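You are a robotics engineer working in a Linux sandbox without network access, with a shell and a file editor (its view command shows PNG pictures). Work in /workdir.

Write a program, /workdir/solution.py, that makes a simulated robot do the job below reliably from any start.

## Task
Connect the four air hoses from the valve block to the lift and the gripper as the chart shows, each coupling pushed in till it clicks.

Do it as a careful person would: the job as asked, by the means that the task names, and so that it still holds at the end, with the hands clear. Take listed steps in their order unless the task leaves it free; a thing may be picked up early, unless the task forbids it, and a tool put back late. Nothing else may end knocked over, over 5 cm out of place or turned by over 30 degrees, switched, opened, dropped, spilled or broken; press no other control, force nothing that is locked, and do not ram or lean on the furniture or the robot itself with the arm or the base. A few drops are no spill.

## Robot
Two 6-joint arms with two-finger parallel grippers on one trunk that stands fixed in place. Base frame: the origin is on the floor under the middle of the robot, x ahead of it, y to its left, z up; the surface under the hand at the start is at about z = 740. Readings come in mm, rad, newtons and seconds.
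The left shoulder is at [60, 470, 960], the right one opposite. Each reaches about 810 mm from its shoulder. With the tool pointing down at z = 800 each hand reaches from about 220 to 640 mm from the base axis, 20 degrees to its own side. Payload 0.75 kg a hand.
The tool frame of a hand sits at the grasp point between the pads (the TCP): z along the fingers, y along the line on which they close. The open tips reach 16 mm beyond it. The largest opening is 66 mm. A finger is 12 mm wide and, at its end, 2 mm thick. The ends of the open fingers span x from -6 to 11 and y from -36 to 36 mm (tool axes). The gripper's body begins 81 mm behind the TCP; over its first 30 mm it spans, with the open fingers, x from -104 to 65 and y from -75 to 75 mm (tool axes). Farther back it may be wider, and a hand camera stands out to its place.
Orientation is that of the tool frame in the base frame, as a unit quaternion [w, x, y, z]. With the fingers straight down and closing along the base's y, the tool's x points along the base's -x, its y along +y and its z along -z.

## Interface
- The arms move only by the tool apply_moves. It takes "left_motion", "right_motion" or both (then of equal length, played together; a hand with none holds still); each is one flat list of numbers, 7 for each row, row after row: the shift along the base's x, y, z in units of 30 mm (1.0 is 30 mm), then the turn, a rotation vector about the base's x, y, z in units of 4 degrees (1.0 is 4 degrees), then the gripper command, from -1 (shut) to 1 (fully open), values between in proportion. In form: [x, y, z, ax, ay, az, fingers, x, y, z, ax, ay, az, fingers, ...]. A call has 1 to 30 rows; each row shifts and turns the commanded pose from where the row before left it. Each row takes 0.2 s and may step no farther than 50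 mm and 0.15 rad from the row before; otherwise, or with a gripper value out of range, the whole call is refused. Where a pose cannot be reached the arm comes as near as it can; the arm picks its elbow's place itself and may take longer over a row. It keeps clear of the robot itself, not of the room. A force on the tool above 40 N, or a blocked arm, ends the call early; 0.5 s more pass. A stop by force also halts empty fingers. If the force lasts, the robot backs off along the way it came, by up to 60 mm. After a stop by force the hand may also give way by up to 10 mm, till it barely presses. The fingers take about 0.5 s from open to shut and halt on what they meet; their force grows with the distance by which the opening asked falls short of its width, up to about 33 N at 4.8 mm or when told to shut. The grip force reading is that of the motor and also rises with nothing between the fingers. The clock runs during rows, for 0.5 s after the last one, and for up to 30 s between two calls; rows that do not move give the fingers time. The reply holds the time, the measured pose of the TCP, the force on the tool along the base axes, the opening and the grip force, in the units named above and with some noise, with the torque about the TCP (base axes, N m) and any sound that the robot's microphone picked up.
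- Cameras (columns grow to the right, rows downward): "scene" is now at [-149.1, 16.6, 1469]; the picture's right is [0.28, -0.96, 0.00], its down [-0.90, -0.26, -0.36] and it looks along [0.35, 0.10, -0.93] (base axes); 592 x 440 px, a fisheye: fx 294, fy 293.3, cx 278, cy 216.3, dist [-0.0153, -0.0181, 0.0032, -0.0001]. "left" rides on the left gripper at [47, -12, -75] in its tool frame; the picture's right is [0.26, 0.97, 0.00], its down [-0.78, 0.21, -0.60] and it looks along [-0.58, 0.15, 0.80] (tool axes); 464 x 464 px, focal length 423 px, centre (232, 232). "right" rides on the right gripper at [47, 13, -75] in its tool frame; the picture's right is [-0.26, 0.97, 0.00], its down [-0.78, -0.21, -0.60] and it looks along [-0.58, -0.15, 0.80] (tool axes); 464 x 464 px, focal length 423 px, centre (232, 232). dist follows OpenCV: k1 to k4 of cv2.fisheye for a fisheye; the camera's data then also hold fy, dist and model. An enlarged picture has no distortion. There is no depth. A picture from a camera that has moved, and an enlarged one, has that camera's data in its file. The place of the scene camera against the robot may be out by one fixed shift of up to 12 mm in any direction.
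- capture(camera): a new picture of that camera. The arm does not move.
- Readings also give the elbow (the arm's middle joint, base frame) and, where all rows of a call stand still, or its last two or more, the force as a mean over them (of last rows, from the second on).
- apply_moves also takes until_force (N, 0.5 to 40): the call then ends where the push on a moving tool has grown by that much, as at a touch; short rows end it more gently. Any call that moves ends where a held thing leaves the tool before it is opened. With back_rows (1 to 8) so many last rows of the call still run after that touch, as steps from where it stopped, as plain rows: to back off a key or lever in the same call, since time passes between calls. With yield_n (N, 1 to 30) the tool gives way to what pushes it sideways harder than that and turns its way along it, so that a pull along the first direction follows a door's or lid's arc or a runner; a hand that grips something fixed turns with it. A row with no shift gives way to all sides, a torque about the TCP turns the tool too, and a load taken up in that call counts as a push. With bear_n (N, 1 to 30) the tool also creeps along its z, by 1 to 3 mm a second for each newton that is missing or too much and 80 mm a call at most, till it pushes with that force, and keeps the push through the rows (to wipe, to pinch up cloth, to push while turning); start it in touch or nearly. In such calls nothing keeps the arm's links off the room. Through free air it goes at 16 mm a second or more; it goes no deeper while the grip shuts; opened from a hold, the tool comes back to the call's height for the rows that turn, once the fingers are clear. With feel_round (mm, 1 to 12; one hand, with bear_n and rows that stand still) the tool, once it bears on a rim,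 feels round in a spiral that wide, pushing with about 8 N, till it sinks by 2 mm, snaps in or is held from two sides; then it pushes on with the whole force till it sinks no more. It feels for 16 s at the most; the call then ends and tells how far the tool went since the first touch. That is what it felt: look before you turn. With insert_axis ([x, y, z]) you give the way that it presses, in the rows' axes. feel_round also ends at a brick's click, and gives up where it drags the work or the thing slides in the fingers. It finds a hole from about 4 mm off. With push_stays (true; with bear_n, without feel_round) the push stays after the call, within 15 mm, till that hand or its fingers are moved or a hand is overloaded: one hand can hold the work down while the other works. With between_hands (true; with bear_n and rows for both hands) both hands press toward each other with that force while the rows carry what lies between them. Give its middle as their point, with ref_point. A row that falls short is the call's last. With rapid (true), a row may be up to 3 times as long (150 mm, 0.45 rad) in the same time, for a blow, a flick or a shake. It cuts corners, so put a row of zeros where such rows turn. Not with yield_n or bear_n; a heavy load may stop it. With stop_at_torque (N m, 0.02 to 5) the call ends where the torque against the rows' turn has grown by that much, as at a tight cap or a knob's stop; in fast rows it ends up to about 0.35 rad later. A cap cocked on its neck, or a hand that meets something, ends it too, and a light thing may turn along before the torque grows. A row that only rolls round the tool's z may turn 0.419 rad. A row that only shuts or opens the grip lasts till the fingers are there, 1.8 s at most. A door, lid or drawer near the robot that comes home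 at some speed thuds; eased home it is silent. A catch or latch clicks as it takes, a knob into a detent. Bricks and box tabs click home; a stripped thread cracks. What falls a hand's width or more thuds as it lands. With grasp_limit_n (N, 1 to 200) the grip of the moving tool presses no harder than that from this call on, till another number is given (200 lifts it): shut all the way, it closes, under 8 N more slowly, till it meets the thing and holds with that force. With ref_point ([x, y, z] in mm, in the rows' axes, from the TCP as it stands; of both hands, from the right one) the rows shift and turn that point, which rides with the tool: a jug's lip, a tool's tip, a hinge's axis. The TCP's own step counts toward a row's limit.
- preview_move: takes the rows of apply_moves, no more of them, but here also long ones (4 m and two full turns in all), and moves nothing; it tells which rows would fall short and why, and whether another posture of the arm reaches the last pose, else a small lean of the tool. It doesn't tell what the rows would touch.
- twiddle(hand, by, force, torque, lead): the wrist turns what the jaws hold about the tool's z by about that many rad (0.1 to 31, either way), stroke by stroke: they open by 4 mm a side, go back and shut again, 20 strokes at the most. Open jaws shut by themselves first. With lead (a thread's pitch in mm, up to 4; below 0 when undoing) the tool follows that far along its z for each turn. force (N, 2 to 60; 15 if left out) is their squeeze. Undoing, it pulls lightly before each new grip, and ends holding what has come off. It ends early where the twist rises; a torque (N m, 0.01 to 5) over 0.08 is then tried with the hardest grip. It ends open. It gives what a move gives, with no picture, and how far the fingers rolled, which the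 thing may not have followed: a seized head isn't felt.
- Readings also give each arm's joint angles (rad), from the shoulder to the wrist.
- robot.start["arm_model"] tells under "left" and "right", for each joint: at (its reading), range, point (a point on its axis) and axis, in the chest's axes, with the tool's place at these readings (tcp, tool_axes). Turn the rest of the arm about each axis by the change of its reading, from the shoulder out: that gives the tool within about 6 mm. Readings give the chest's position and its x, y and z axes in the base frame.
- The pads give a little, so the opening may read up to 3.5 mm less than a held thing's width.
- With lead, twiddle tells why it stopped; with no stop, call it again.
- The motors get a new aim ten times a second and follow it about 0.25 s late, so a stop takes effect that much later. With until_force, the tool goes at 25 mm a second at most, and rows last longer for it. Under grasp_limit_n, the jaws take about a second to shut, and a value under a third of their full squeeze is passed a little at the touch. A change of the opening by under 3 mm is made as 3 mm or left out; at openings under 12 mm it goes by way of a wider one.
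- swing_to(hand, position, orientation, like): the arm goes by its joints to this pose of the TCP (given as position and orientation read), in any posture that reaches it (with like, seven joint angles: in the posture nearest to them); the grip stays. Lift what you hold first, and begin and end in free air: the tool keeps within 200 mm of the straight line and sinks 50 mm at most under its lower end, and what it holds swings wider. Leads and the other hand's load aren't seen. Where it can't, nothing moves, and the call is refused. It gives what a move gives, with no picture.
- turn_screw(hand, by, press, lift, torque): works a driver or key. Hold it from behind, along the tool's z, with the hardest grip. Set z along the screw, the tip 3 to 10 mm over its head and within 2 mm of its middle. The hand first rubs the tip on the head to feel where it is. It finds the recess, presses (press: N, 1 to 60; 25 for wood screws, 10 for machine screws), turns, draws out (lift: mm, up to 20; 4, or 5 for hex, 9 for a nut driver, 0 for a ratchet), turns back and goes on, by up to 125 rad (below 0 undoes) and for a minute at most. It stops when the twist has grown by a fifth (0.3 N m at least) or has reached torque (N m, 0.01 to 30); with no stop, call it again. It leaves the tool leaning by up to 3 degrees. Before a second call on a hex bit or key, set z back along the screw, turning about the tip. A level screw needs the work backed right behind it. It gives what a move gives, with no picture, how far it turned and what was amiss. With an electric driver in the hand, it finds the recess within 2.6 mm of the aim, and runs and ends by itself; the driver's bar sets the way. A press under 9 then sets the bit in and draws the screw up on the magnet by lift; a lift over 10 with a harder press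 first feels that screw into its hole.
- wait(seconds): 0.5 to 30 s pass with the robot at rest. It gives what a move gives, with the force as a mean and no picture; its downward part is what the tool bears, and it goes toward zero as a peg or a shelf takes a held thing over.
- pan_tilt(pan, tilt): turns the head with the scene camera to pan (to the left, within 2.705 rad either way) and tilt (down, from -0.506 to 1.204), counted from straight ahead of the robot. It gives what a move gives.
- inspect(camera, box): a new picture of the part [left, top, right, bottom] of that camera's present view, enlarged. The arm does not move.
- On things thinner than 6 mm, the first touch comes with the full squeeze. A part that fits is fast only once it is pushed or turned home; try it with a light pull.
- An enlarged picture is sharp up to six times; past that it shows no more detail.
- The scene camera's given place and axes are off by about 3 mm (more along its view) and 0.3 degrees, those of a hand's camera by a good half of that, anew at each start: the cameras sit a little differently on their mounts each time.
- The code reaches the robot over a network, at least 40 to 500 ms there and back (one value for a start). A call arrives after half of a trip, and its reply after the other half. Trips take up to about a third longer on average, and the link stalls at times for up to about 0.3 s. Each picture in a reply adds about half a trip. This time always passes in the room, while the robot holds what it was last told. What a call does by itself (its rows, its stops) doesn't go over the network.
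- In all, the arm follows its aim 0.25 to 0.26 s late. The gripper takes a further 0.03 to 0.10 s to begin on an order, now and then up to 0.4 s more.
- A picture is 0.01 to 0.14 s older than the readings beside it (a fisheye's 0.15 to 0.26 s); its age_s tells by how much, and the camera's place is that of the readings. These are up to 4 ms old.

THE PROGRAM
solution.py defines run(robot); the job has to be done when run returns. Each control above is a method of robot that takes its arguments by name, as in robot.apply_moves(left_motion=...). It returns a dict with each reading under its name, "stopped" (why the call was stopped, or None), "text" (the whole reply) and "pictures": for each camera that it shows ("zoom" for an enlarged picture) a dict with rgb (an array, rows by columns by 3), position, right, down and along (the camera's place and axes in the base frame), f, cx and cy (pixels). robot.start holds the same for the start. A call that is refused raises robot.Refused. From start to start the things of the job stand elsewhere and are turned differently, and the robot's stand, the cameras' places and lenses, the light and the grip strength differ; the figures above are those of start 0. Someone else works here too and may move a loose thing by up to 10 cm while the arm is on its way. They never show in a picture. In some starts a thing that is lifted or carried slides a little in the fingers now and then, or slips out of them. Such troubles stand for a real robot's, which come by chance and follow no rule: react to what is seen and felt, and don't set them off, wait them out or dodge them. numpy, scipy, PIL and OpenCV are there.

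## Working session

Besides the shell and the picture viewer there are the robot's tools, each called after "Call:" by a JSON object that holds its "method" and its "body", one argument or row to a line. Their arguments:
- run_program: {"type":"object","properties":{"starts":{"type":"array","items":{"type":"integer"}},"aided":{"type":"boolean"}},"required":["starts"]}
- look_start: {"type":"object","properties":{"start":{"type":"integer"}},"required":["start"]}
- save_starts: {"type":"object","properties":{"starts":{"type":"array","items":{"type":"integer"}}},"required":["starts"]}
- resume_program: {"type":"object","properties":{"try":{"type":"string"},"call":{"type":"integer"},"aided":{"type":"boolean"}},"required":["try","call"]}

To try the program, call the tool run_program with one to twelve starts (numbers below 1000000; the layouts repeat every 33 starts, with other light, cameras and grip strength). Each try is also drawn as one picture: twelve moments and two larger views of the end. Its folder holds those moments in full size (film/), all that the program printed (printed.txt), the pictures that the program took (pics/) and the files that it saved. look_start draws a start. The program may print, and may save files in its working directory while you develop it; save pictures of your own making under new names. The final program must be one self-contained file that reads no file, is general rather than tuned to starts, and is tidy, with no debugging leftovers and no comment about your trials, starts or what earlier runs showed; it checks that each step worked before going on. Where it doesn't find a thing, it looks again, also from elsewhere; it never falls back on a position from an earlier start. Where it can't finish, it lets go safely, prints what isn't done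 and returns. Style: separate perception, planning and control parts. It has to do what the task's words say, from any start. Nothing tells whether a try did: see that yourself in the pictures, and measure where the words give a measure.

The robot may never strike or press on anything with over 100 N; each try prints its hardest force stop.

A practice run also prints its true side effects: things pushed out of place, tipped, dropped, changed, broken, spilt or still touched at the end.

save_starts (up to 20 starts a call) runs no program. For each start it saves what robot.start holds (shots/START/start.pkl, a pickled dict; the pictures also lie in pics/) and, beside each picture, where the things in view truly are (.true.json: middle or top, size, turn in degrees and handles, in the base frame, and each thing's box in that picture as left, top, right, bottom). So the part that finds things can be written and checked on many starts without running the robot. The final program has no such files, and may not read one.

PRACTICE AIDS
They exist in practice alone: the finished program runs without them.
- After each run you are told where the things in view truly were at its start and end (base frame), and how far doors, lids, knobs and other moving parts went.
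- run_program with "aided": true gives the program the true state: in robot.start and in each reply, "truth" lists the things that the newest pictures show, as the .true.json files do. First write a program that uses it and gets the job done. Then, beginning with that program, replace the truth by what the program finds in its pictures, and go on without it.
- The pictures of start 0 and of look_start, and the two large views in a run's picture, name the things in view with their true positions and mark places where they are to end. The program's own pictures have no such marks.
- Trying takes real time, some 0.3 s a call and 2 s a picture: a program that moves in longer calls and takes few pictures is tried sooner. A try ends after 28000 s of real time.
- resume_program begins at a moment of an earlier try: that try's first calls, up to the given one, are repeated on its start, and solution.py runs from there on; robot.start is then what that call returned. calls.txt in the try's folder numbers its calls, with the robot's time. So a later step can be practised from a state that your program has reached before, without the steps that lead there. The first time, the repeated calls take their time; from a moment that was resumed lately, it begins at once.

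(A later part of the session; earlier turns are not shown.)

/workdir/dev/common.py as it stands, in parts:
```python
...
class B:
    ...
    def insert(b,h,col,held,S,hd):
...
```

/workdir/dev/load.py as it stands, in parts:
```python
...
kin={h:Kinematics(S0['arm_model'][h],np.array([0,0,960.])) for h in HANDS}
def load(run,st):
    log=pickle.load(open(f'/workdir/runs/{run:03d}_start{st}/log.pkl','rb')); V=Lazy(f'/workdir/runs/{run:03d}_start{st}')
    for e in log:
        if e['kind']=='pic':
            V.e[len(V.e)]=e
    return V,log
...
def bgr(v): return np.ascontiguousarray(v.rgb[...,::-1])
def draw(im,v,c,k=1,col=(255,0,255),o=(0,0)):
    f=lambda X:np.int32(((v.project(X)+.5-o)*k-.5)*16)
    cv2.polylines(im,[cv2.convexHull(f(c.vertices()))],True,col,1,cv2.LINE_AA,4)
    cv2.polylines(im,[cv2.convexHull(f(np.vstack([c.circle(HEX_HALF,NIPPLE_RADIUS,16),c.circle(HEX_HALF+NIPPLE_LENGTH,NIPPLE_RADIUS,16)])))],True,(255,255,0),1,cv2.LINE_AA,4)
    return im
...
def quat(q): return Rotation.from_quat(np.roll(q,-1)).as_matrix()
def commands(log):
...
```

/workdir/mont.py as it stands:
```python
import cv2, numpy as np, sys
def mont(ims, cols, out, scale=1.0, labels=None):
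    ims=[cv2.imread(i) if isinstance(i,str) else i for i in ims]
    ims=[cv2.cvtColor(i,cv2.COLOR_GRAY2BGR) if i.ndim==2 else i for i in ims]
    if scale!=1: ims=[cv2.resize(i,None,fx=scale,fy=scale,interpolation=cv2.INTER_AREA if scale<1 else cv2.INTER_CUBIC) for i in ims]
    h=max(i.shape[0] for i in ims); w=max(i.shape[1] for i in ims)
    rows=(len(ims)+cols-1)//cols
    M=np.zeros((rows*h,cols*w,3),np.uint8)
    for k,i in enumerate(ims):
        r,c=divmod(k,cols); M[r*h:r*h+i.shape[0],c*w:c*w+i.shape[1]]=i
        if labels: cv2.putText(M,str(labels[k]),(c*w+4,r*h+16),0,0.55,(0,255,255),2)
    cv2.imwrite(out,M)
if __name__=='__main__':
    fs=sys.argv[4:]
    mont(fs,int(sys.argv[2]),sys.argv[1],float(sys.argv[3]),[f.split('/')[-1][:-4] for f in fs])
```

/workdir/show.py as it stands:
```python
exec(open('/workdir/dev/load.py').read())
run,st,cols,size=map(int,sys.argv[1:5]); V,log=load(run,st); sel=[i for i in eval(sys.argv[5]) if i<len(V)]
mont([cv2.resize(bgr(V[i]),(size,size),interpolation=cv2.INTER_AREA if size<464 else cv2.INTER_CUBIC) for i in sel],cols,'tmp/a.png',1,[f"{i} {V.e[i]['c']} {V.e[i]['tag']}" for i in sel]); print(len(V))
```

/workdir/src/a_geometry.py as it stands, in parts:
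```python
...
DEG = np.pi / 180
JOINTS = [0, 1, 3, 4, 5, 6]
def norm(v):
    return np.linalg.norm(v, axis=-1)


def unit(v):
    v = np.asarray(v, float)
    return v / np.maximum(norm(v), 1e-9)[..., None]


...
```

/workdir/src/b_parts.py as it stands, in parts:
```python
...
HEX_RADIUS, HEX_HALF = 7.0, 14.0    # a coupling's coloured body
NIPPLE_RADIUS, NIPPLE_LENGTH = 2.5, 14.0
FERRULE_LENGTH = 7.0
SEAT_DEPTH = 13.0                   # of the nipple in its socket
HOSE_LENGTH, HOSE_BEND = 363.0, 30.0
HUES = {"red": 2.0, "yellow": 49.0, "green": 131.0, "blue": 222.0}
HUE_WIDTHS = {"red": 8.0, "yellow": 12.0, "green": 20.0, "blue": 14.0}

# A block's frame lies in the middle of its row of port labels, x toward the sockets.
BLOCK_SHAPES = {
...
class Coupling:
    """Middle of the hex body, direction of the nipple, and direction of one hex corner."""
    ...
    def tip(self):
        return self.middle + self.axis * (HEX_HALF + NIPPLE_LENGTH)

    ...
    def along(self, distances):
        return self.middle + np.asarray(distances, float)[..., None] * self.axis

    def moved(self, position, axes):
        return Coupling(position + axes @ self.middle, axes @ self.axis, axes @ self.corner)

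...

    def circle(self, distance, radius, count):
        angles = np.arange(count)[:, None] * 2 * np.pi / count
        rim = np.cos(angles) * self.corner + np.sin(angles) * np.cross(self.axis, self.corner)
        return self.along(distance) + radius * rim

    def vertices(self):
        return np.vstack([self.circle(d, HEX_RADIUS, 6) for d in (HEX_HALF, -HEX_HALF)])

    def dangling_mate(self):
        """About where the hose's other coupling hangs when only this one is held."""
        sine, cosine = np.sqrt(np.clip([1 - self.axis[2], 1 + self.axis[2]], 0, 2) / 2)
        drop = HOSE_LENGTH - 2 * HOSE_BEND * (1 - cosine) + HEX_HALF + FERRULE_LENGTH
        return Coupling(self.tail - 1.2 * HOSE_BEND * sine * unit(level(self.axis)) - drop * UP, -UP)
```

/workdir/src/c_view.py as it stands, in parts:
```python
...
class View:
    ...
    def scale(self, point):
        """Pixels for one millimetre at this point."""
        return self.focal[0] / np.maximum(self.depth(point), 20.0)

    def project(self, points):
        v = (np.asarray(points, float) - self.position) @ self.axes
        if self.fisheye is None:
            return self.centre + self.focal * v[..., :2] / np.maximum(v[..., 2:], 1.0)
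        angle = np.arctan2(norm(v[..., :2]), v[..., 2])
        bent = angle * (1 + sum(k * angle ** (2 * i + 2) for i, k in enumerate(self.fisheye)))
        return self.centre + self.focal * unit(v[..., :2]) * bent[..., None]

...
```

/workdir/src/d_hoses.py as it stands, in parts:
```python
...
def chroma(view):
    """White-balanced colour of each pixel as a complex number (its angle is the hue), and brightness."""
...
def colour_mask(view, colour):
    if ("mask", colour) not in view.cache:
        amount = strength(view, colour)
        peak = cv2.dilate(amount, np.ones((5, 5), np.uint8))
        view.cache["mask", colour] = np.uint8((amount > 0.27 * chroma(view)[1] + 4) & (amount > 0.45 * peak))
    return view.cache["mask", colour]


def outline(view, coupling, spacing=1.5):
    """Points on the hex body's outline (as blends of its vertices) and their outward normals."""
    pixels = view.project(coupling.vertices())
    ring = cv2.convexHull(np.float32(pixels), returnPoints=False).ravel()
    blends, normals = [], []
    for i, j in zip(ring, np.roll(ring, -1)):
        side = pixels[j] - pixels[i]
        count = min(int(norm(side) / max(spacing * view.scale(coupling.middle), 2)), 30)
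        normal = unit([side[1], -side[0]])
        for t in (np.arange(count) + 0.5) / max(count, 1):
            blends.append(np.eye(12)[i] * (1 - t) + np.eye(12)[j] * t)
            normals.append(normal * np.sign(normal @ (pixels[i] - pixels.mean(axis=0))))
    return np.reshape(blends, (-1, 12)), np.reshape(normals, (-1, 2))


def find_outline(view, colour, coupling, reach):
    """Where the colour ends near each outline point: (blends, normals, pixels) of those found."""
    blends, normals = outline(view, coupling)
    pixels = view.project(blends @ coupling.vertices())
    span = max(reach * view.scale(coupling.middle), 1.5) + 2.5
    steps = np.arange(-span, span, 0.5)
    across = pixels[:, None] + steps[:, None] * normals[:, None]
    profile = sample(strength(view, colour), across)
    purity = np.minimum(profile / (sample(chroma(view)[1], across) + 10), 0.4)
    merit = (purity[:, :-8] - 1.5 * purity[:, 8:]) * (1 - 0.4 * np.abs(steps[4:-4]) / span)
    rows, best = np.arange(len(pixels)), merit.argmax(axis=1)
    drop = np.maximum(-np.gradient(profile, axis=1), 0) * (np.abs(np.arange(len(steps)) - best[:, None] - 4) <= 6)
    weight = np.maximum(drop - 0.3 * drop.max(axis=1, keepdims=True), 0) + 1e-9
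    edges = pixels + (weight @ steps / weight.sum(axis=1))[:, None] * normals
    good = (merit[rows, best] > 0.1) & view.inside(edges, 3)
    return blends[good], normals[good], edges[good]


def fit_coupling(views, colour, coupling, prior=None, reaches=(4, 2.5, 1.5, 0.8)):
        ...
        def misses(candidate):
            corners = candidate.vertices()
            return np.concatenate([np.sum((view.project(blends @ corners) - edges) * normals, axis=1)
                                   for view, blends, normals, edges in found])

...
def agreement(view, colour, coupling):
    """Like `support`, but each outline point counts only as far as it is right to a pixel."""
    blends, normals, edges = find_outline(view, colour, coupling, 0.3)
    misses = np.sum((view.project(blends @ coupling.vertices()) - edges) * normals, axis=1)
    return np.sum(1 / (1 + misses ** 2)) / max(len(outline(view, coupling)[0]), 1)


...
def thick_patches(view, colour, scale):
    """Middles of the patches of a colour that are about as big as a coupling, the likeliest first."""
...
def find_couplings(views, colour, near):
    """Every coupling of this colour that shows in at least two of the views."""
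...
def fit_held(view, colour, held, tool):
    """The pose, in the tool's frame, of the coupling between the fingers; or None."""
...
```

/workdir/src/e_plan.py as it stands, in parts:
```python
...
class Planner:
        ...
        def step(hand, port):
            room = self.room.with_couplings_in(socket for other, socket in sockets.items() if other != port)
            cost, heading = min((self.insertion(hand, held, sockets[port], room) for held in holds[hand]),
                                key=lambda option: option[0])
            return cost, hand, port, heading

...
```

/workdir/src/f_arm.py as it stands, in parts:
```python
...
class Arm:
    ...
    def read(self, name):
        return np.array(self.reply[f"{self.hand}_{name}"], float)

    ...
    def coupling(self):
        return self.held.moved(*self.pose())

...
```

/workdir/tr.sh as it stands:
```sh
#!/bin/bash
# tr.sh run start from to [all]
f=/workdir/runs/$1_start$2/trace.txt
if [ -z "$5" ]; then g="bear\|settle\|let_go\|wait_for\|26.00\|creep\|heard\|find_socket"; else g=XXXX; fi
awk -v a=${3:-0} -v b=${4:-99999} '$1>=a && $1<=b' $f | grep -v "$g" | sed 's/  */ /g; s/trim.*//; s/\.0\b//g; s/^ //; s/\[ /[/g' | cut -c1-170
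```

```bash
cd /workdir; python3 show.py 21 17 5 360 "[58,59,60,61,63,109,127,128,129,130]"; cat > tmp/t1.py <<'E'
exec(open('/workdir/dev/load.py').read())
V,log=load(21,17)
for e in log:
    if 163<=e['n']<=169 and e['kind']!='pic': print(e['n'],e['kind'],e['r']['time_s'],{k[6:]:np.round(v,2).tolist() for k,v in e['r'].items() if k.startswith('right')and k[6:] in('position','joint angles','contact_force','elbow')},np.round(e['r']['left_position']))
    if e['n']==166: print(np.reshape(e['kw']['right_motion'],(-1,7))[:,:6]*[30,30,30,4,4,4])
E
python3 tmp/t1.py
```

```text
180
164 apply_moves 380.1 {'position': [423.1, -290.1, 887.5], 'contact_force': [-0.5, 0.2, 1.3], 'joint angles': [0.45, 0.59, 0.0, 1.35, 0.01, 1.67, -0.02], 'elbow': [255.0, -374.8, 1176.0]} [ 300.  520. 1016.]
166 apply_moves 383.5 {'position': [425.8, -380.5, 881.7], 'contact_force': [-6.2, 2.3, -0.2], 'joint angles': [0.19, 0.51, 0.0, 1.53, 0.09, 1.57, -0.03], 'elbow': [254.2, -432.1, 1194.2]} [ 300.  520. 1016.]
[[  3.37  -4.3    9.45   0.65  -1.39  -0.75]
 [  3.74 -14.18  -0.08  -0.     0.01  -2.05]
 [  4.52 -21.12  -0.14  -0.     0.02  -3.04]
 [  3.86 -25.95  -0.21  -0.     0.02  -3.73]
 [  2.14 -28.46  -0.27  -0.19  -0.02  -4.52]
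 [ -0.05 -28.54  -0.31  -0.     0.03  -4.15]
 [ -2.01 -26.15  -0.33  -0.     0.02  -3.86]
 [ -3.07 -21.38  -0.3    0.     0.02  -3.22]
 [ -2.82 -14.38  -0.22   0.     0.01  -2.2 ]
 [ -1.19  -5.26  -0.09   0.     0.01  -0.81]
 [  0.     0.     0.     0.     0.     0.  ]
 [  0.     0.     0.     0.     0.     0.  ]]
167 swing_to 384.5 {'position': [426.1, -380.5, 881.6], 'contact_force': [-3.4, 2.6, -0.2], 'joint angles': [0.19, 0.51, 0.0, 1.53, 0.09, 1.57, -0.03], 'elbow': [254.2, -432.0, 1193.1]} [ 300.  520. 1016.]
168 swing_to 385.5 {'position': [424.7, -378.0, 882.1], 'contact_force': [-5.6, 0.1, -0.7], 'joint angles': [0.2, 0.51, 0.0, 1.53, 0.09, 1.58, -0.03], 'elbow': [253.9, -430.9, 1193.0]} [ 300.  520. 1016.]
169 apply_moves 389.9 {'position': [298.0, -520.8, 1020.0], 'contact_force': [3.3, -0.6, 1.1], 'joint angles': [-0.35, -0.36, 0.0, 2.09, 0.17, 1.44, -1.66], 'elbow': [11.0, -452.1, 1260.9]} [ 300.  520. 1016.]
```

View /workdir/tmp/a.png

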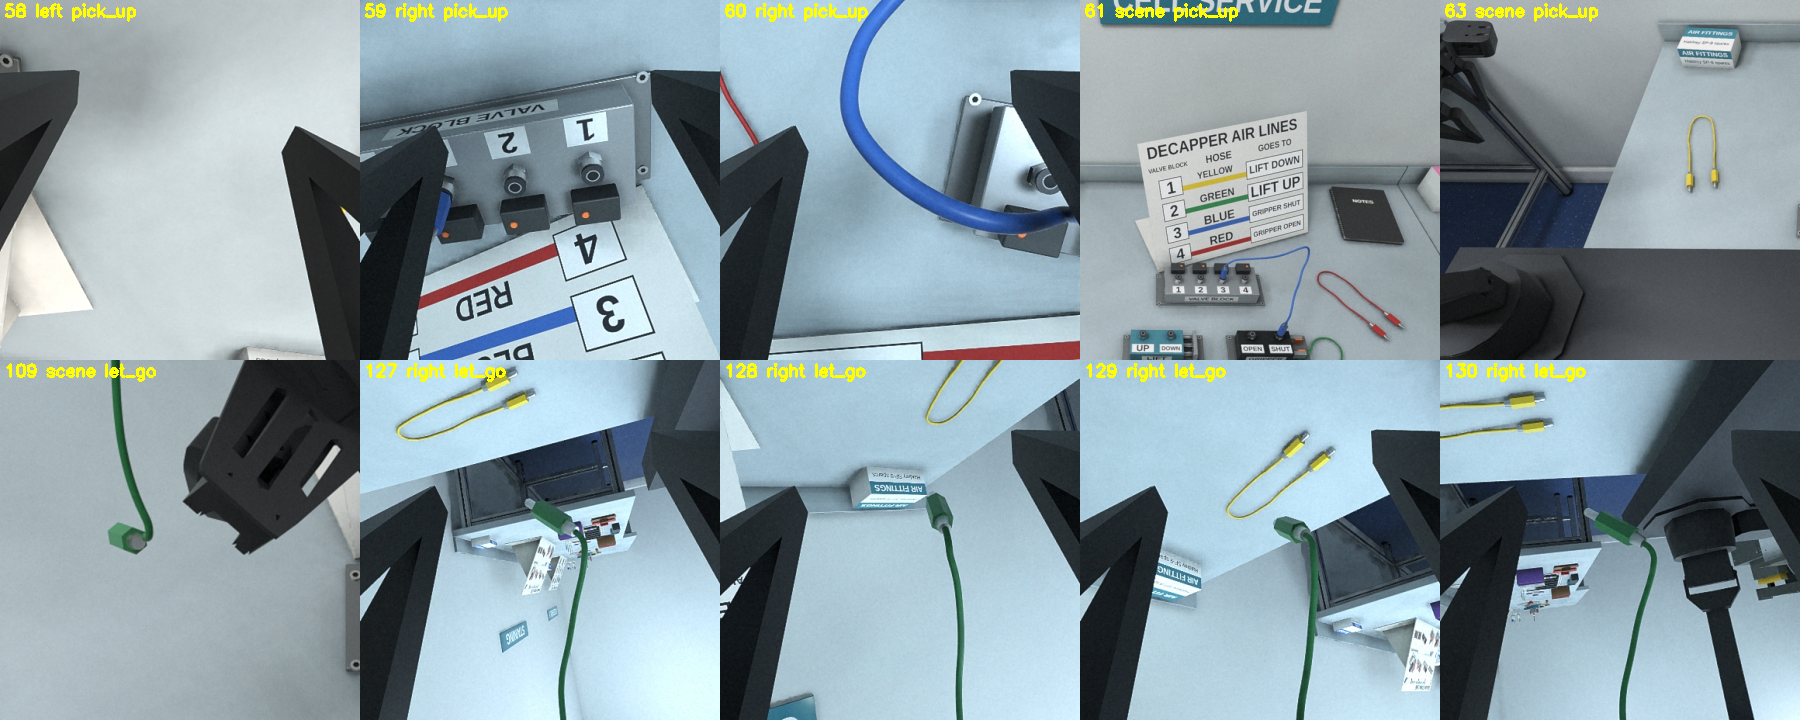

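```bash
cd /workdir; ./tr.sh 021 17 301 480 | cut -c1-200 | head -30; cat > tmp/t1.py <<'E'
exec(open('/workdir/dev/load.py').read())
V,log=load(21,17)
vs=[V[i] for i in (127,128,129,130)]; near=np.array([330,70,955.])
for v in vs: print(thick_patches(v,'green',v.scale(near)), v.project([327,95,957]))
for n in (2,3,4):
    cs=find_couplings(vs[:n],'green',near); print([(c.middle,c.axis) for c in cs])
E
python3 tmp/t1.py
```

```text
302 758.3 p131 look_for right [330. 70. 955.2] 200 -> ((V127 V128 V129 V130) ()) 
302 758.3 p131 SETBACK the hose's free end doesn't hang where it can be taken
302 758.3 p131 recover 
306 768.4 p131 take_other_end left
340 866.1 p153 look_for right [330. 70. 955.2] 200 -> ((V149 V150 V151 V152) ()) 
340 866.1 p153 SETBACK the hose's free end doesn't hang where it can be taken
340 866.1 p153 recover 
344 876.3 p153 take_other_end left
378 974.1 p175 look_for right [330. 70. 955.2] 200 -> ((V171 V172 V173 V174) ()) 
378 974.1 p175 SETBACK the hose's free end doesn't hang where it can be taken
378 974.1 p175 recover 
382 984.2 p175 recover 
385 988 p175 lay_down left
391 1013 p175 connect red
391 1013 p175 pick_up 
398 1024.7 p180 END cpu 36 wall 1500 plugged 2
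[] [246.56 201.36]
[] [279.38 194.98]
[] [269.52 216.62]
[array([224.11, 215.7 ])] [225.94 215.23]
[]
[]
[]
```

```bash
cd /workdir; cat > tmp/t1.py <<'E'
exec(open('/workdir/dev/load.py').read())
V,log=load(21,17)
ims=[]
for i in (127,128,129,130):
    v=V[i]; u=v.project([327,95,957]).astype(int); s=np.s_[u[1]-60:u[1]+60,u[0]-60:u[0]+60]
    c,b=chroma(v); ims+=[bgr(v)[s],colour_mask(v,'green')[s]*255]
    print(v.rgb[u[1],u[0]],np.abs(c[u[1],u[0]]),np.angle(c[u[1],u[0]])/DEG,b[u[1],u[0]])
mont(ims,8,'tmp/a.png',1.8)
E
python3 tmp/t1.py
```

```text
[45 91 68] 33.535934 135.62051 88.3587
[47 85 72] 25.765232 143.95638 83.08628
[51 93 77] 27.561686 137.62433 92.36986
[30 76 53] 34.28761 138.40526 75.52795
```

View /workdir/tmp/a.png

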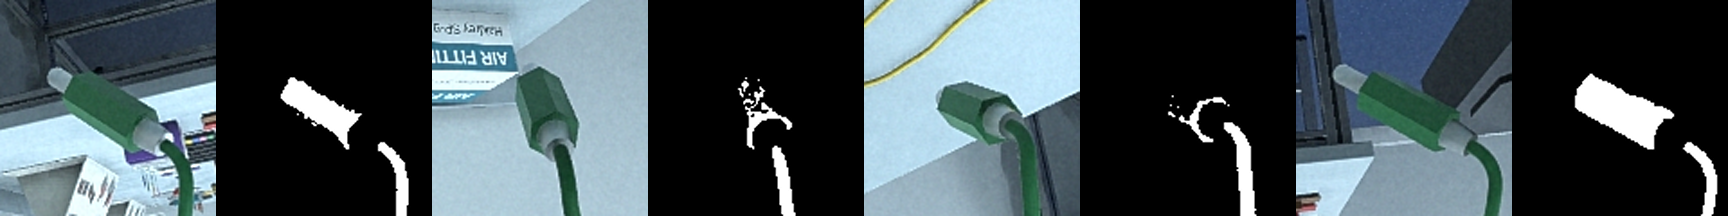

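```bash
cd /workdir; cp -r src tmp/src_021; cat > dev/ed.py <<'E'
def ed(f,*pairs):
    f='/workdir/src/'+f; s=open(f).read()
    for a,b in zip(pairs[::2],pairs[1::2]):
        if isinstance(a,tuple):
            i=s.index(a[0]); j=s.index(a[1],i); s=s[:i]+b+s[j:]
        else:
            assert s.count(a)==1,(s.count(a),a); s=s.replace(a,b)
    open(f,'w').write(s)
E
python3 - <<'E'
import sys; sys.path.insert(0,'/workdir/dev')
from ed import ed
ed('b_parts.py',
'''NIPPLE_RADIUS, NIPPLE_LENGTH = 2.5, 14.0
FERRULE_LENGTH = 7.0
SEAT_DEPTH = 13.0                   # of the nipple in its socket
''','''NIPPLE_RADIUS, NIPPLE_LENGTH = 3.0, 13.0
FERRULE_RADIUS, FERRULE_LENGTH = 4.5, 8.0
HEX_VERTICES = np.array([[end, HEX_RADIUS * math.cos(k * np.pi / 3), HEX_RADIUS * math.sin(k * np.pi / 3)]
                         for end in (HEX_HALF, -HEX_HALF) for k in range(6)])
''',
'''"blue": 14.0}
''','''"blue": 14.0}
PURITIES = {"red": 0.24, "yellow": 0.27, "green": 0.16, "blue": 0.22}     # least saturation
''',
('''    def circle(self''','''    def dangling_mate'''),'''    @functools.cached_property
    def frame(self):
        return np.array([self.axis, self.corner, np.cross(self.axis, self.corner)])

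    def to_world(self, points):
        return self.middle + np.asarray(points, float) @ self.frame

    def circle(self, distance, radius, count):
        angles = np.arange(count) * 2 * np.pi / count
        return self.to_world(np.c_[np.full(count, distance), radius * np.cos(angles), radius * np.sin(angles)])

''')
ed('d_hoses.py',
'amount > 0.27 * chroma','amount > PURITIES[colour] * chroma',
('def outline(','def find_outline'),'''def outline(view, coupling, spacing=1.5):
    """Points, in the coupling's own frame, at which its colour ends in the picture; and the outward normals."""
    pixels = view.project(coupling.to_world(HEX_VERTICES))
    ring = cv2.convexHull(np.float32(pixels), returnPoints=False).ravel()
    points, normals = [], []
    for i, j in zip(ring, np.roll(ring, -1)):
        side = pixels[j] - pixels[i]
        apart = spacing / 2 if i // 6 == j // 6 else spacing
        count = min(int(norm(side) / max(apart * view.scale(coupling.middle), 2)), 30)
        normal = unit([side[1], -side[0]])
        for t in (np.arange(count) + 0.5) / max(count, 1):
            points.append(HEX_VERTICES[i] * (1 - t) + HEX_VERTICES[j] * t)
            normals.append(normal * np.sign(normal @ (pixels[i] - pixels.mean(axis=0))))
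    points, normals = np.reshape(points, (-1, 3)), np.reshape(normals, (-1, 2))
    eye = coupling.frame @ (view.position - coupling.middle)
    if abs(eye[0]) < HEX_HALF:
        return points, normals
    # An end face shows. The metal on it hides part of its far edge; there the colour ends at the metal's foot.
    end, radius = (HEX_HALF, NIPPLE_RADIUS) if eye[0] > 0 else (-HEX_HALF, FERRULE_RADIUS)
    toward = unit(eye * [0, 1, 1])
    sideways = np.cross([1, 0, 0], toward)
    shown = (np.abs(points[:, 0] - end) > 0.01) | (np.abs(points @ sideways) > radius + 0.3)
    angles = np.linspace(-0.9, 0.9, np.sum(~shown))[:, None]
    foot = [end, 0, 0] + radius * (np.cos(angles) * toward + np.sin(angles) * sideways)
    outward = unit(view.project(coupling.along(end)) - pixels.mean(axis=0))
    return np.vstack([points[shown], foot]), np.vstack([normals[shown], np.tile(outward, (len(foot), 1))])


''',
'''(blends, normals, pixels) of those found."""
    blends, normals = outline(view, coupling)
    pixels = view.project(blends @ coupling.vertices())''','''(points, normals, pixels) of those found."""
    points, normals = outline(view, coupling)
    pixels = view.project(coupling.to_world(points))''',
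'return blends[good]','return points[good]',
'''            corners = candidate.vertices()
            return np.concatenate([np.sum((view.project(blends @ corners) - edges) * normals, axis=1)
                                   for view, blends, normals, edges in found])''','''            return np.concatenate([np.sum((view.project(candidate.to_world(points)) - edges) * normals, axis=1)
                                   for view, points, normals, edges in found])''',
'''    blends, normals, edges = find_outline(view, colour, coupling, 0.3)
    misses = np.sum((view.project(blends @ coupling.vertices()) - edges)''','''    points, normals, edges = find_outline(view, colour, coupling, 0.3)
    misses = np.sum((view.project(coupling.to_world(points)) - edges)''')
s=open('/workdir/dev/load.py').read().replace('c.vertices()','c.to_world(HEX_VERTICES)').replace('-3.5*a','-2.5*a'); open('/workdir/dev/load.py','w').write(s)
E
cat > dev/heldtest.py <<'E'
exec(open('/workdir/dev/load.py').read())
import time
for run,st in eval(sys.argv[1]):
    V,log=load(run,st)
    for i in range(len(V)):
        e=V.e[i]; h=e['c']
        if h in e['held'] and e.get('box') and 700<e['pic']['f']<950:
            v=V[i]; old=Coupling(*V.e[min(i+1,len(V)-1)]['held'].get(h,e['held'][h])); held=Coupling(*e['held'][h]); tool=e['tool'][h]; t0=time.time()
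            c=fit_held(v,e['colour'],held,tool); dt=time.time()-t0
            if c is None: print(i,h,None); continue
            w=c.moved(*tool); T=[t for t in e['truth'] or [] if t['name']==e['colour']+' coupling' and norm(t['centre']-w.middle)<40]
            tl=lambda c:np.arctan2(c.axis[2],c.axis[0])/DEG
            print(st,i,h[0],e['colour'][0],f"old {tl(old):.1f} new {tl(c):.1f} mid{c.middle.round(1)} tip{c.tip.round(1)} ag{agreement(v,e['colour'],w):.2f} world{(w.axis[:2]/DEG).round(1)} {np.arccos(-w.axis[2])/DEG:.1f} true",[(t['tilt'],(w.along(2.5)-t['centre']).round(1)) for t in T],f'{dt:.1f}s')
E
python3 dev/heldtest.py "[(21,0),(21,17)]"
```

```text
0 29 l g old 36.2 new 36.5 mid[ 3.  -0.2 12.6] tip[24.7 -0.3 28.6] ag0.57 world[-2.3 -0.2] 2.3 true [(2, array([ 1.8, -5.7,  1.2]))] 0.4s
0 30 r g old 31.5 new 31.9 mid[ 2.5  0.1 12.7] tip[25.5  0.2 27. ] ag0.64 world[ -9.9 -14.7] 18.0 true [(17, array([ 2.4, -3.4,  1.1]))] 0.4s
0 31 r g old 30.1 new 31.6 mid[ 1.9  0.3 13.4] tip[24.9  0.2 27.5] ag0.67 world[0.4 0.2] 0.5 true [(1, array([ 5. , -3.9,  1.7]))] 0.4s
0 33 l g old 40.4 new 35.8 mid[ 2.6 -0.5 12.4] tip[24.5 -0.6 28.2] ag0.53 world[-16.1  17.2] 24.2 true [(23, array([ 7.7, -3.4, -0. ]))] 0.4s
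0 34 l g old 38.9 new 36.9 mid[ 3.5 -0.7 12. ] tip[25.  -0.8 28.2] ag0.56 world[-3.3  0.8] 3.4 true [(3, array([ 4.5, -6.9,  1.9]))] 0.4s
0 36 l g old 37.5 new 36.4 mid[ 3.2 -0.7 12.2] tip[24.9 -0.8 28.2] ag0.48 world[-2.7  0.4] 2.7 true [(2, array([ 5.3, -7.9,  2.3]))] 0.4s
0 38 l g old 36.5 new 32.4 mid[ 3.6 -0.7 12.3] tip[26.4 -0.8 26.8] ag0.64 world[-4.9  1.8] 5.3 true [(5, array([ 5. , -7.2,  1.3]))] 0.4s
0 40 l g old 31.3 new 32.0 mid[ 3.4 -0.8 11.4] tip[26.3 -0.9 25.7] ag0.49 world[-4.2  1.4] 4.5 true [(6, array([ 5.3, -7.8,  1.9]))] 0.4s
0 42 l g old 30.2 new 30.0 mid[ 3.4 -0.6 11. ] tip[26.8 -0.7 24.4] ag0.64 world[-1.2  0.7] 1.3 true [(1, array([ 4.7, -7.7,  2.2]))] 0.4s
0 57 l b old 31.6 new 32.2 mid[ 3.8 -0.6 14.3] tip[26.6 -0.6 28.7] ag0.61 world[-9.5 14.5] 17.6 true [(17, array([ 3.9, -3.4,  0.8]))] 0.4s
0 58 r b old 34.5 new 37.2 mid[ 3.3  0.8 11.6] tip[24.8  0.9 27.9] ag0.59 world[-1.2  1.4] 1.9 true [(2, array([ 4.1, -4.3,  1.2]))] 0.4s
0 59 r b old 34.8 new 37.5 mid[ 3.3  0.2 11.4] tip[24.8  0.4 27.8] ag0.63 world[1.2 3.1] 3.3 true [(4, array([ 4. , -5.1,  2.5]))] 0.4s
0 61 l b old 31.9 new 32.4 mid[ 3.5 -0.6 15. ] tip[26.3 -0.8 29.5] ag0.61 world[-18.1  19.9] 28.0 true [(27, array([ 5.9, -5.6,  0.5]))] 0.4s
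0 62 l b old 36.9 new 33.1 mid[ 4.2 -0.2 15.1] tip[26.8 -0.3 29.8] ag0.60 world[ 0.5 -1.4] 1.5 true [(1, array([ 1.5, -7.2,  2.2]))] 0.4s
0 77 l y old 34.1 new 34.6 mid[ 2.5 -0.5 14.1] tip[24.7 -0.6 29.4] ag0.64 world[-8.3 12.3] 15.0 true [(14, array([ 4. , -3.5,  0.9]))] 0.4s
0 78 r y old 34.9 new 38.3 mid[ 3.   0.8 10.9] tip[24.2  0.7 27.7] ag0.63 world[-1.1  1.9] 2.2 true [(2, array([ 3.6, -4.1,  1.5]))] 0.4s
0 79 r y old 36.7 new 38.2 mid[ 2.7  0.9 10.8] tip[23.9  0.9 27.5] ag0.66 world[-0.   3.2] 3.2 true [(4, array([ 3.9, -4.3,  1.3]))] 0.4s
0 81 l y old 35.5 new 35.4 mid[ 2.4 -0.4 13.5] tip[24.4 -0.4 29.1] ag0.63 world[-14.4  18.7] 24.4 true [(25, array([ 7.3, -3.2,  0.2]))] 0.4s
0 82 l y old 32.2 new 32.5 mid[ 2.9 -0.1 14.8] tip[25.7 -0.3 29.3] ag0.62 world[-1.4  2.6] 3.0 true [(1, array([ 5.8, -8.4,  1.7]))] 0.4s
0 97 l r old 35.9 new 38.2 mid[ 3.4 -0.6 13.8] tip[24.6 -0.6 30.5] ag0.66 world[-2.4 -1.3] 2.7 true [(2, array([ 2.3, -4.9,  1.7]))] 0.4s
0 98 r r old 36.6 new 36.4 mid[ 2.4  0.2 11.8] tip[24.2  0.2 27.9] ag0.59 world[ -7.5 -10.8] 13.3 true [(13, array([ 1.7, -3.5,  1.1]))] 0.4s
0 99 l r old 38.2 new 38.3 mid[ 3.4 -0.8 13.8] tip[24.6 -0.8 30.6] ag0.66 world[ 2.1 -1.5] 2.6 true [(3, array([ 3.2, -5.5,  2.3]))] 0.4s
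0 101 l r old 38.4 new 38.4 mid[ 3.2 -0.4 13.9] tip[24.4 -0.4 30.7] ag0.65 world[-0.  -0.2] 0.2 true [(1, array([ 2.8, -5.8,  2.3]))] 0.4s
0 103 l r old 38.1 new 38.2 mid[ 3.3 -0.6 13.7] tip[24.5 -0.7 30.4] ag0.65 world[-0.1 -0.1] 0.2 true [(1, array([ 3.2, -5.3,  1.8]))] 0.4s
17 31 l b old 34.3 new 33.8 mid[ 3.2 -0.  13.2] tip[25.7 -0.1 28.2] ag0.67 world[-8.8 13.1] 16.0 true [(16, array([-1. , -1. ,  0.9]))] 0.4s
17 32 r b old 34.5 new 35.9 mid[ 5.  -1.1 10.5] tip[26.9 -1.  26.3] ag0.63 world[-1.9  1. ] 2.2 true [(2, array([ 1.2,  1.4, -1. ]))] 0.4s
17 33 l b old 34.1 new 34.9 mid[ 2.8  0.4 14.1] tip[25.   0.4 29.6] ag0.63 world[ 0.4 -0.6] 0.7 true [(1, array([3.1, 1.3, 0.1]))] 0.4s
17 35 r b old 34.4 new 36.2 mid[ 5.3 -1.2 10.3] tip[27.1 -1.1 26.3] ag0.61 world[-18.4 -14.6] 24.2 true [(24, array([3.7, 0.9, 1.1]))] 0.4s
17 36 r b old 34.4 new 36.4 mid[ 5.3 -0.3  9.9] tip[27.  -0.  25.9] ag0.60 world[-0.4  2.1] 2.1 true [(3, array([ 3.6, -0.3,  0.4]))] 0.4s
17 107 l g old 35.8 new 35.5 mid[ 3.2 -0.2 10.3] tip[25.2 -0.3 26. ] ag0.67 world[ 32.8 -18.1] 40.9 true [(41, array([ 1. ,  0.7, -0.3]))] 0.4s
17 108 r g old 158.8 new 162.5 mid[ 6.2 -1.  13.7] tip[-19.6  -1.1  21.8] ag0.66 world[17.3 26.3] 146.7 true [(146, array([1.1, 3.8, 0.9]))] 0.4s
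```

```bash
cd /workdir; cat > tmp/t1.py <<'E'
exec(open('/workdir/dev/load.py').read())
np.set_printoptions(precision=1)
V,log=load(21,0)
def rj(h,r):
    q=np.array(r[h+'_joint angles'])[JOINTS]; return q+kin[h].step(q,np.array(r[h+'_position']),quat(r[h+'_orientation']),150.)
for e,h,Q in commands(log):
    if 113<=e['n']<=119 or 154<=e['n']<=160 or 168<=e['n']<=173 or 335<=e['n']<=341 or 396<=e['n']<=400:
        q=rj(h,e['r']); print(e['n'],h[0],len(Q),(q-Q[-1])*1000,'moved',(Q[-1]-Q[0])*1000,q.round(2) if len(Q)==4 else '')
E
python3 tmp/t1.py
```

```text
113 l 8 [ 4.7 10.5 11.1  8.8 -0.9 -8.6] moved [-14.4  34.  -16.8  -7.   -6.   11. ] 
114 l 8 [ 4.8  7.2 14.6  0.  -0.3  3.9] moved [-14.4  34.  -16.8  -7.   -6.   11. ] 
115 l 8 [  5.2   6.6  24.  -16.   -3.   16.7] moved [-14.4  34.  -16.8  -7.   -6.   11. ] 
116 l 8 [ 4.5 11.8 17.2 -2.2 -2.8  7.1] moved [-14.4  34.  -16.8  -7.   -6.   11. ] 
117 l 8 [ 4.3 12.  18.5 -5.3  0.1  3.4] moved [-14.4  34.  -16.8  -7.   -6.   11. ] 
118 l 7 [  3.5   7.3  12.7   7.8   1.8 -11.4] moved [ -0.   11.8  -0.1 -23.3  -1.   26.1] 
119 l 4 [ 2.4  6.   4.7 -5.7  2.8  3.3] moved [ 0.   1.   3.1  9.2 -1.3 -7.5] [ 0.9  0.7  1.6 -1.5  0.5  1.8]
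154 l 8 [-8.7 13.8 12.6  4.4 -4.1  0.3] moved [ 14.4  33.9 -16.8  -7.    6.   11. ] 
155 l 8 [-8.9  9.3 17.8 -5.8 -5.4  8.2] moved [ 14.4  33.9 -16.8  -7.    6.   11. ] 
156 l 8 [-8.4 10.2 21.4 -8.9 -3.2  9.5] moved [ 14.4  33.9 -16.8  -7.    6.   11. ] 
157 l 8 [-6.7 11.7 20.5 -5.5 -3.2 13.8] moved [ 14.4  33.9 -16.8  -7.    6.   11. ] 
158 l 8 [-10.1   8.2  23.2  -9.2  -7.4  14. ] moved [ 14.4  33.9 -16.8  -7.    6.   11. ] 
159 l 7 [-8.7  6.7 16.5 -3.9 -5.9  6.1] moved [ -0.   12.7  -1.2 -19.1   2.6  22.1] 
160 l 4 [ -8.8   5.9   9.3 -22.3   3.3  21.5] moved [-0.   0.6  3.5  7.8 -4.4 -6.1] [ 0.9  0.7  1.6 -1.8  0.6  2.2]
168 l 8 [-6.  11.1 15.7 -1.5 -0.2  4.4] moved [ 14.4  33.9 -16.8  -7.    6.   11. ] 
169 l 8 [-7.5 11.2 18.8 -4.7 -5.3 12.6] moved [ 14.4  33.9 -16.8  -7.    6.   11. ] 
170 l 8 [-6.1  7.1 17.6  9.4 -2.5  0.4] moved [ 14.4  33.9 -16.8  -7.    6.   11. ] 
171 l 8 [-6.1  7.9 21.  -1.7 -4.2  1.9] moved [ 14.4  33.9 -16.8  -7.    6.   11. ] 
172 l 7 [-3.9  7.3 16.4  0.  -4.9 -3.2] moved [ -0.   12.8  -1.5 -18.3   3.2  21.3] 
173 l 4 [-3.5  3.6  8.9 -4.2  6.6  7.5] moved [ 0.   2.5  3.3  5.  -4.4 -3. ] [ 0.9  0.7  1.6 -1.9  0.6  2.2]
335 l 8 [ 5.6  6.4 19.3  3.5 -2.  -7. ] moved [-14.4  31.9 -16.8   7.    6.  -11. ] 
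336 l 8 [  5.1   6.1  21.9   3.6  -2.3 -10. ] moved [-14.4  31.9 -16.8   7.    6.  -11. ] 
337 l 8 [ 6.4  9.6 21.3  4.9 -0.4 -8.8] moved [-14.4  31.9 -16.8   7.    6.  -11. ] 
338 l 8 [ 5.4  6.4 18.6 -6.8 -0.1 -0. ] moved [-14.4  31.9 -16.8   7.    6.  -11. ] 
339 l 8 [ 4.5  8.2 15.5 -7.1 -1.  -1.1] moved [-14.4  31.9 -16.8   7.    6.  -11. ] 
340 l 7 [  3.4   5.6  14.  -12.4  -1.6   6.1] moved [  0.   13.5  -0.9  19.8   4.2 -23.1] 
341 l 4 [ 3.4  1.6  8.8  2.9  8.4 -9.4] moved [-0.   1.8  3.  -5.8 -5.   4. ] [ 0.6  0.6  1.8  1.9  0.6 -2.3]
396 l 8 [ -3.1   6.2  25.7 -17.3   0.9  18.5] moved [ 14.4  33.1 -16.8  -7.    6.   11. ] 
397 l 8 [-6.5  6.1 22.  -5.2 -3.6  9. ] moved [ 14.4  33.1 -16.8  -7.    6.   11. ] 
398 l 8 [-4.3  6.2 19.2 13.   1.4 -6.2] moved [ 14.4  33.1 -16.8  -7.    6.   11. ] 
399 l 7 [-3.8  4.6 16.3  2.  -2.6 -6.6] moved [ -0.   12.2   0.2 -31.7   0.7  34. ] 
400 l 4 [-3.4  2.9  6.2  0.3  3.  -1.5] moved [-0.   1.4  3.2  8.7 -2.3 -7.3] [ 1.2  0.7  1.7 -1.6  0.4  1.9]
```

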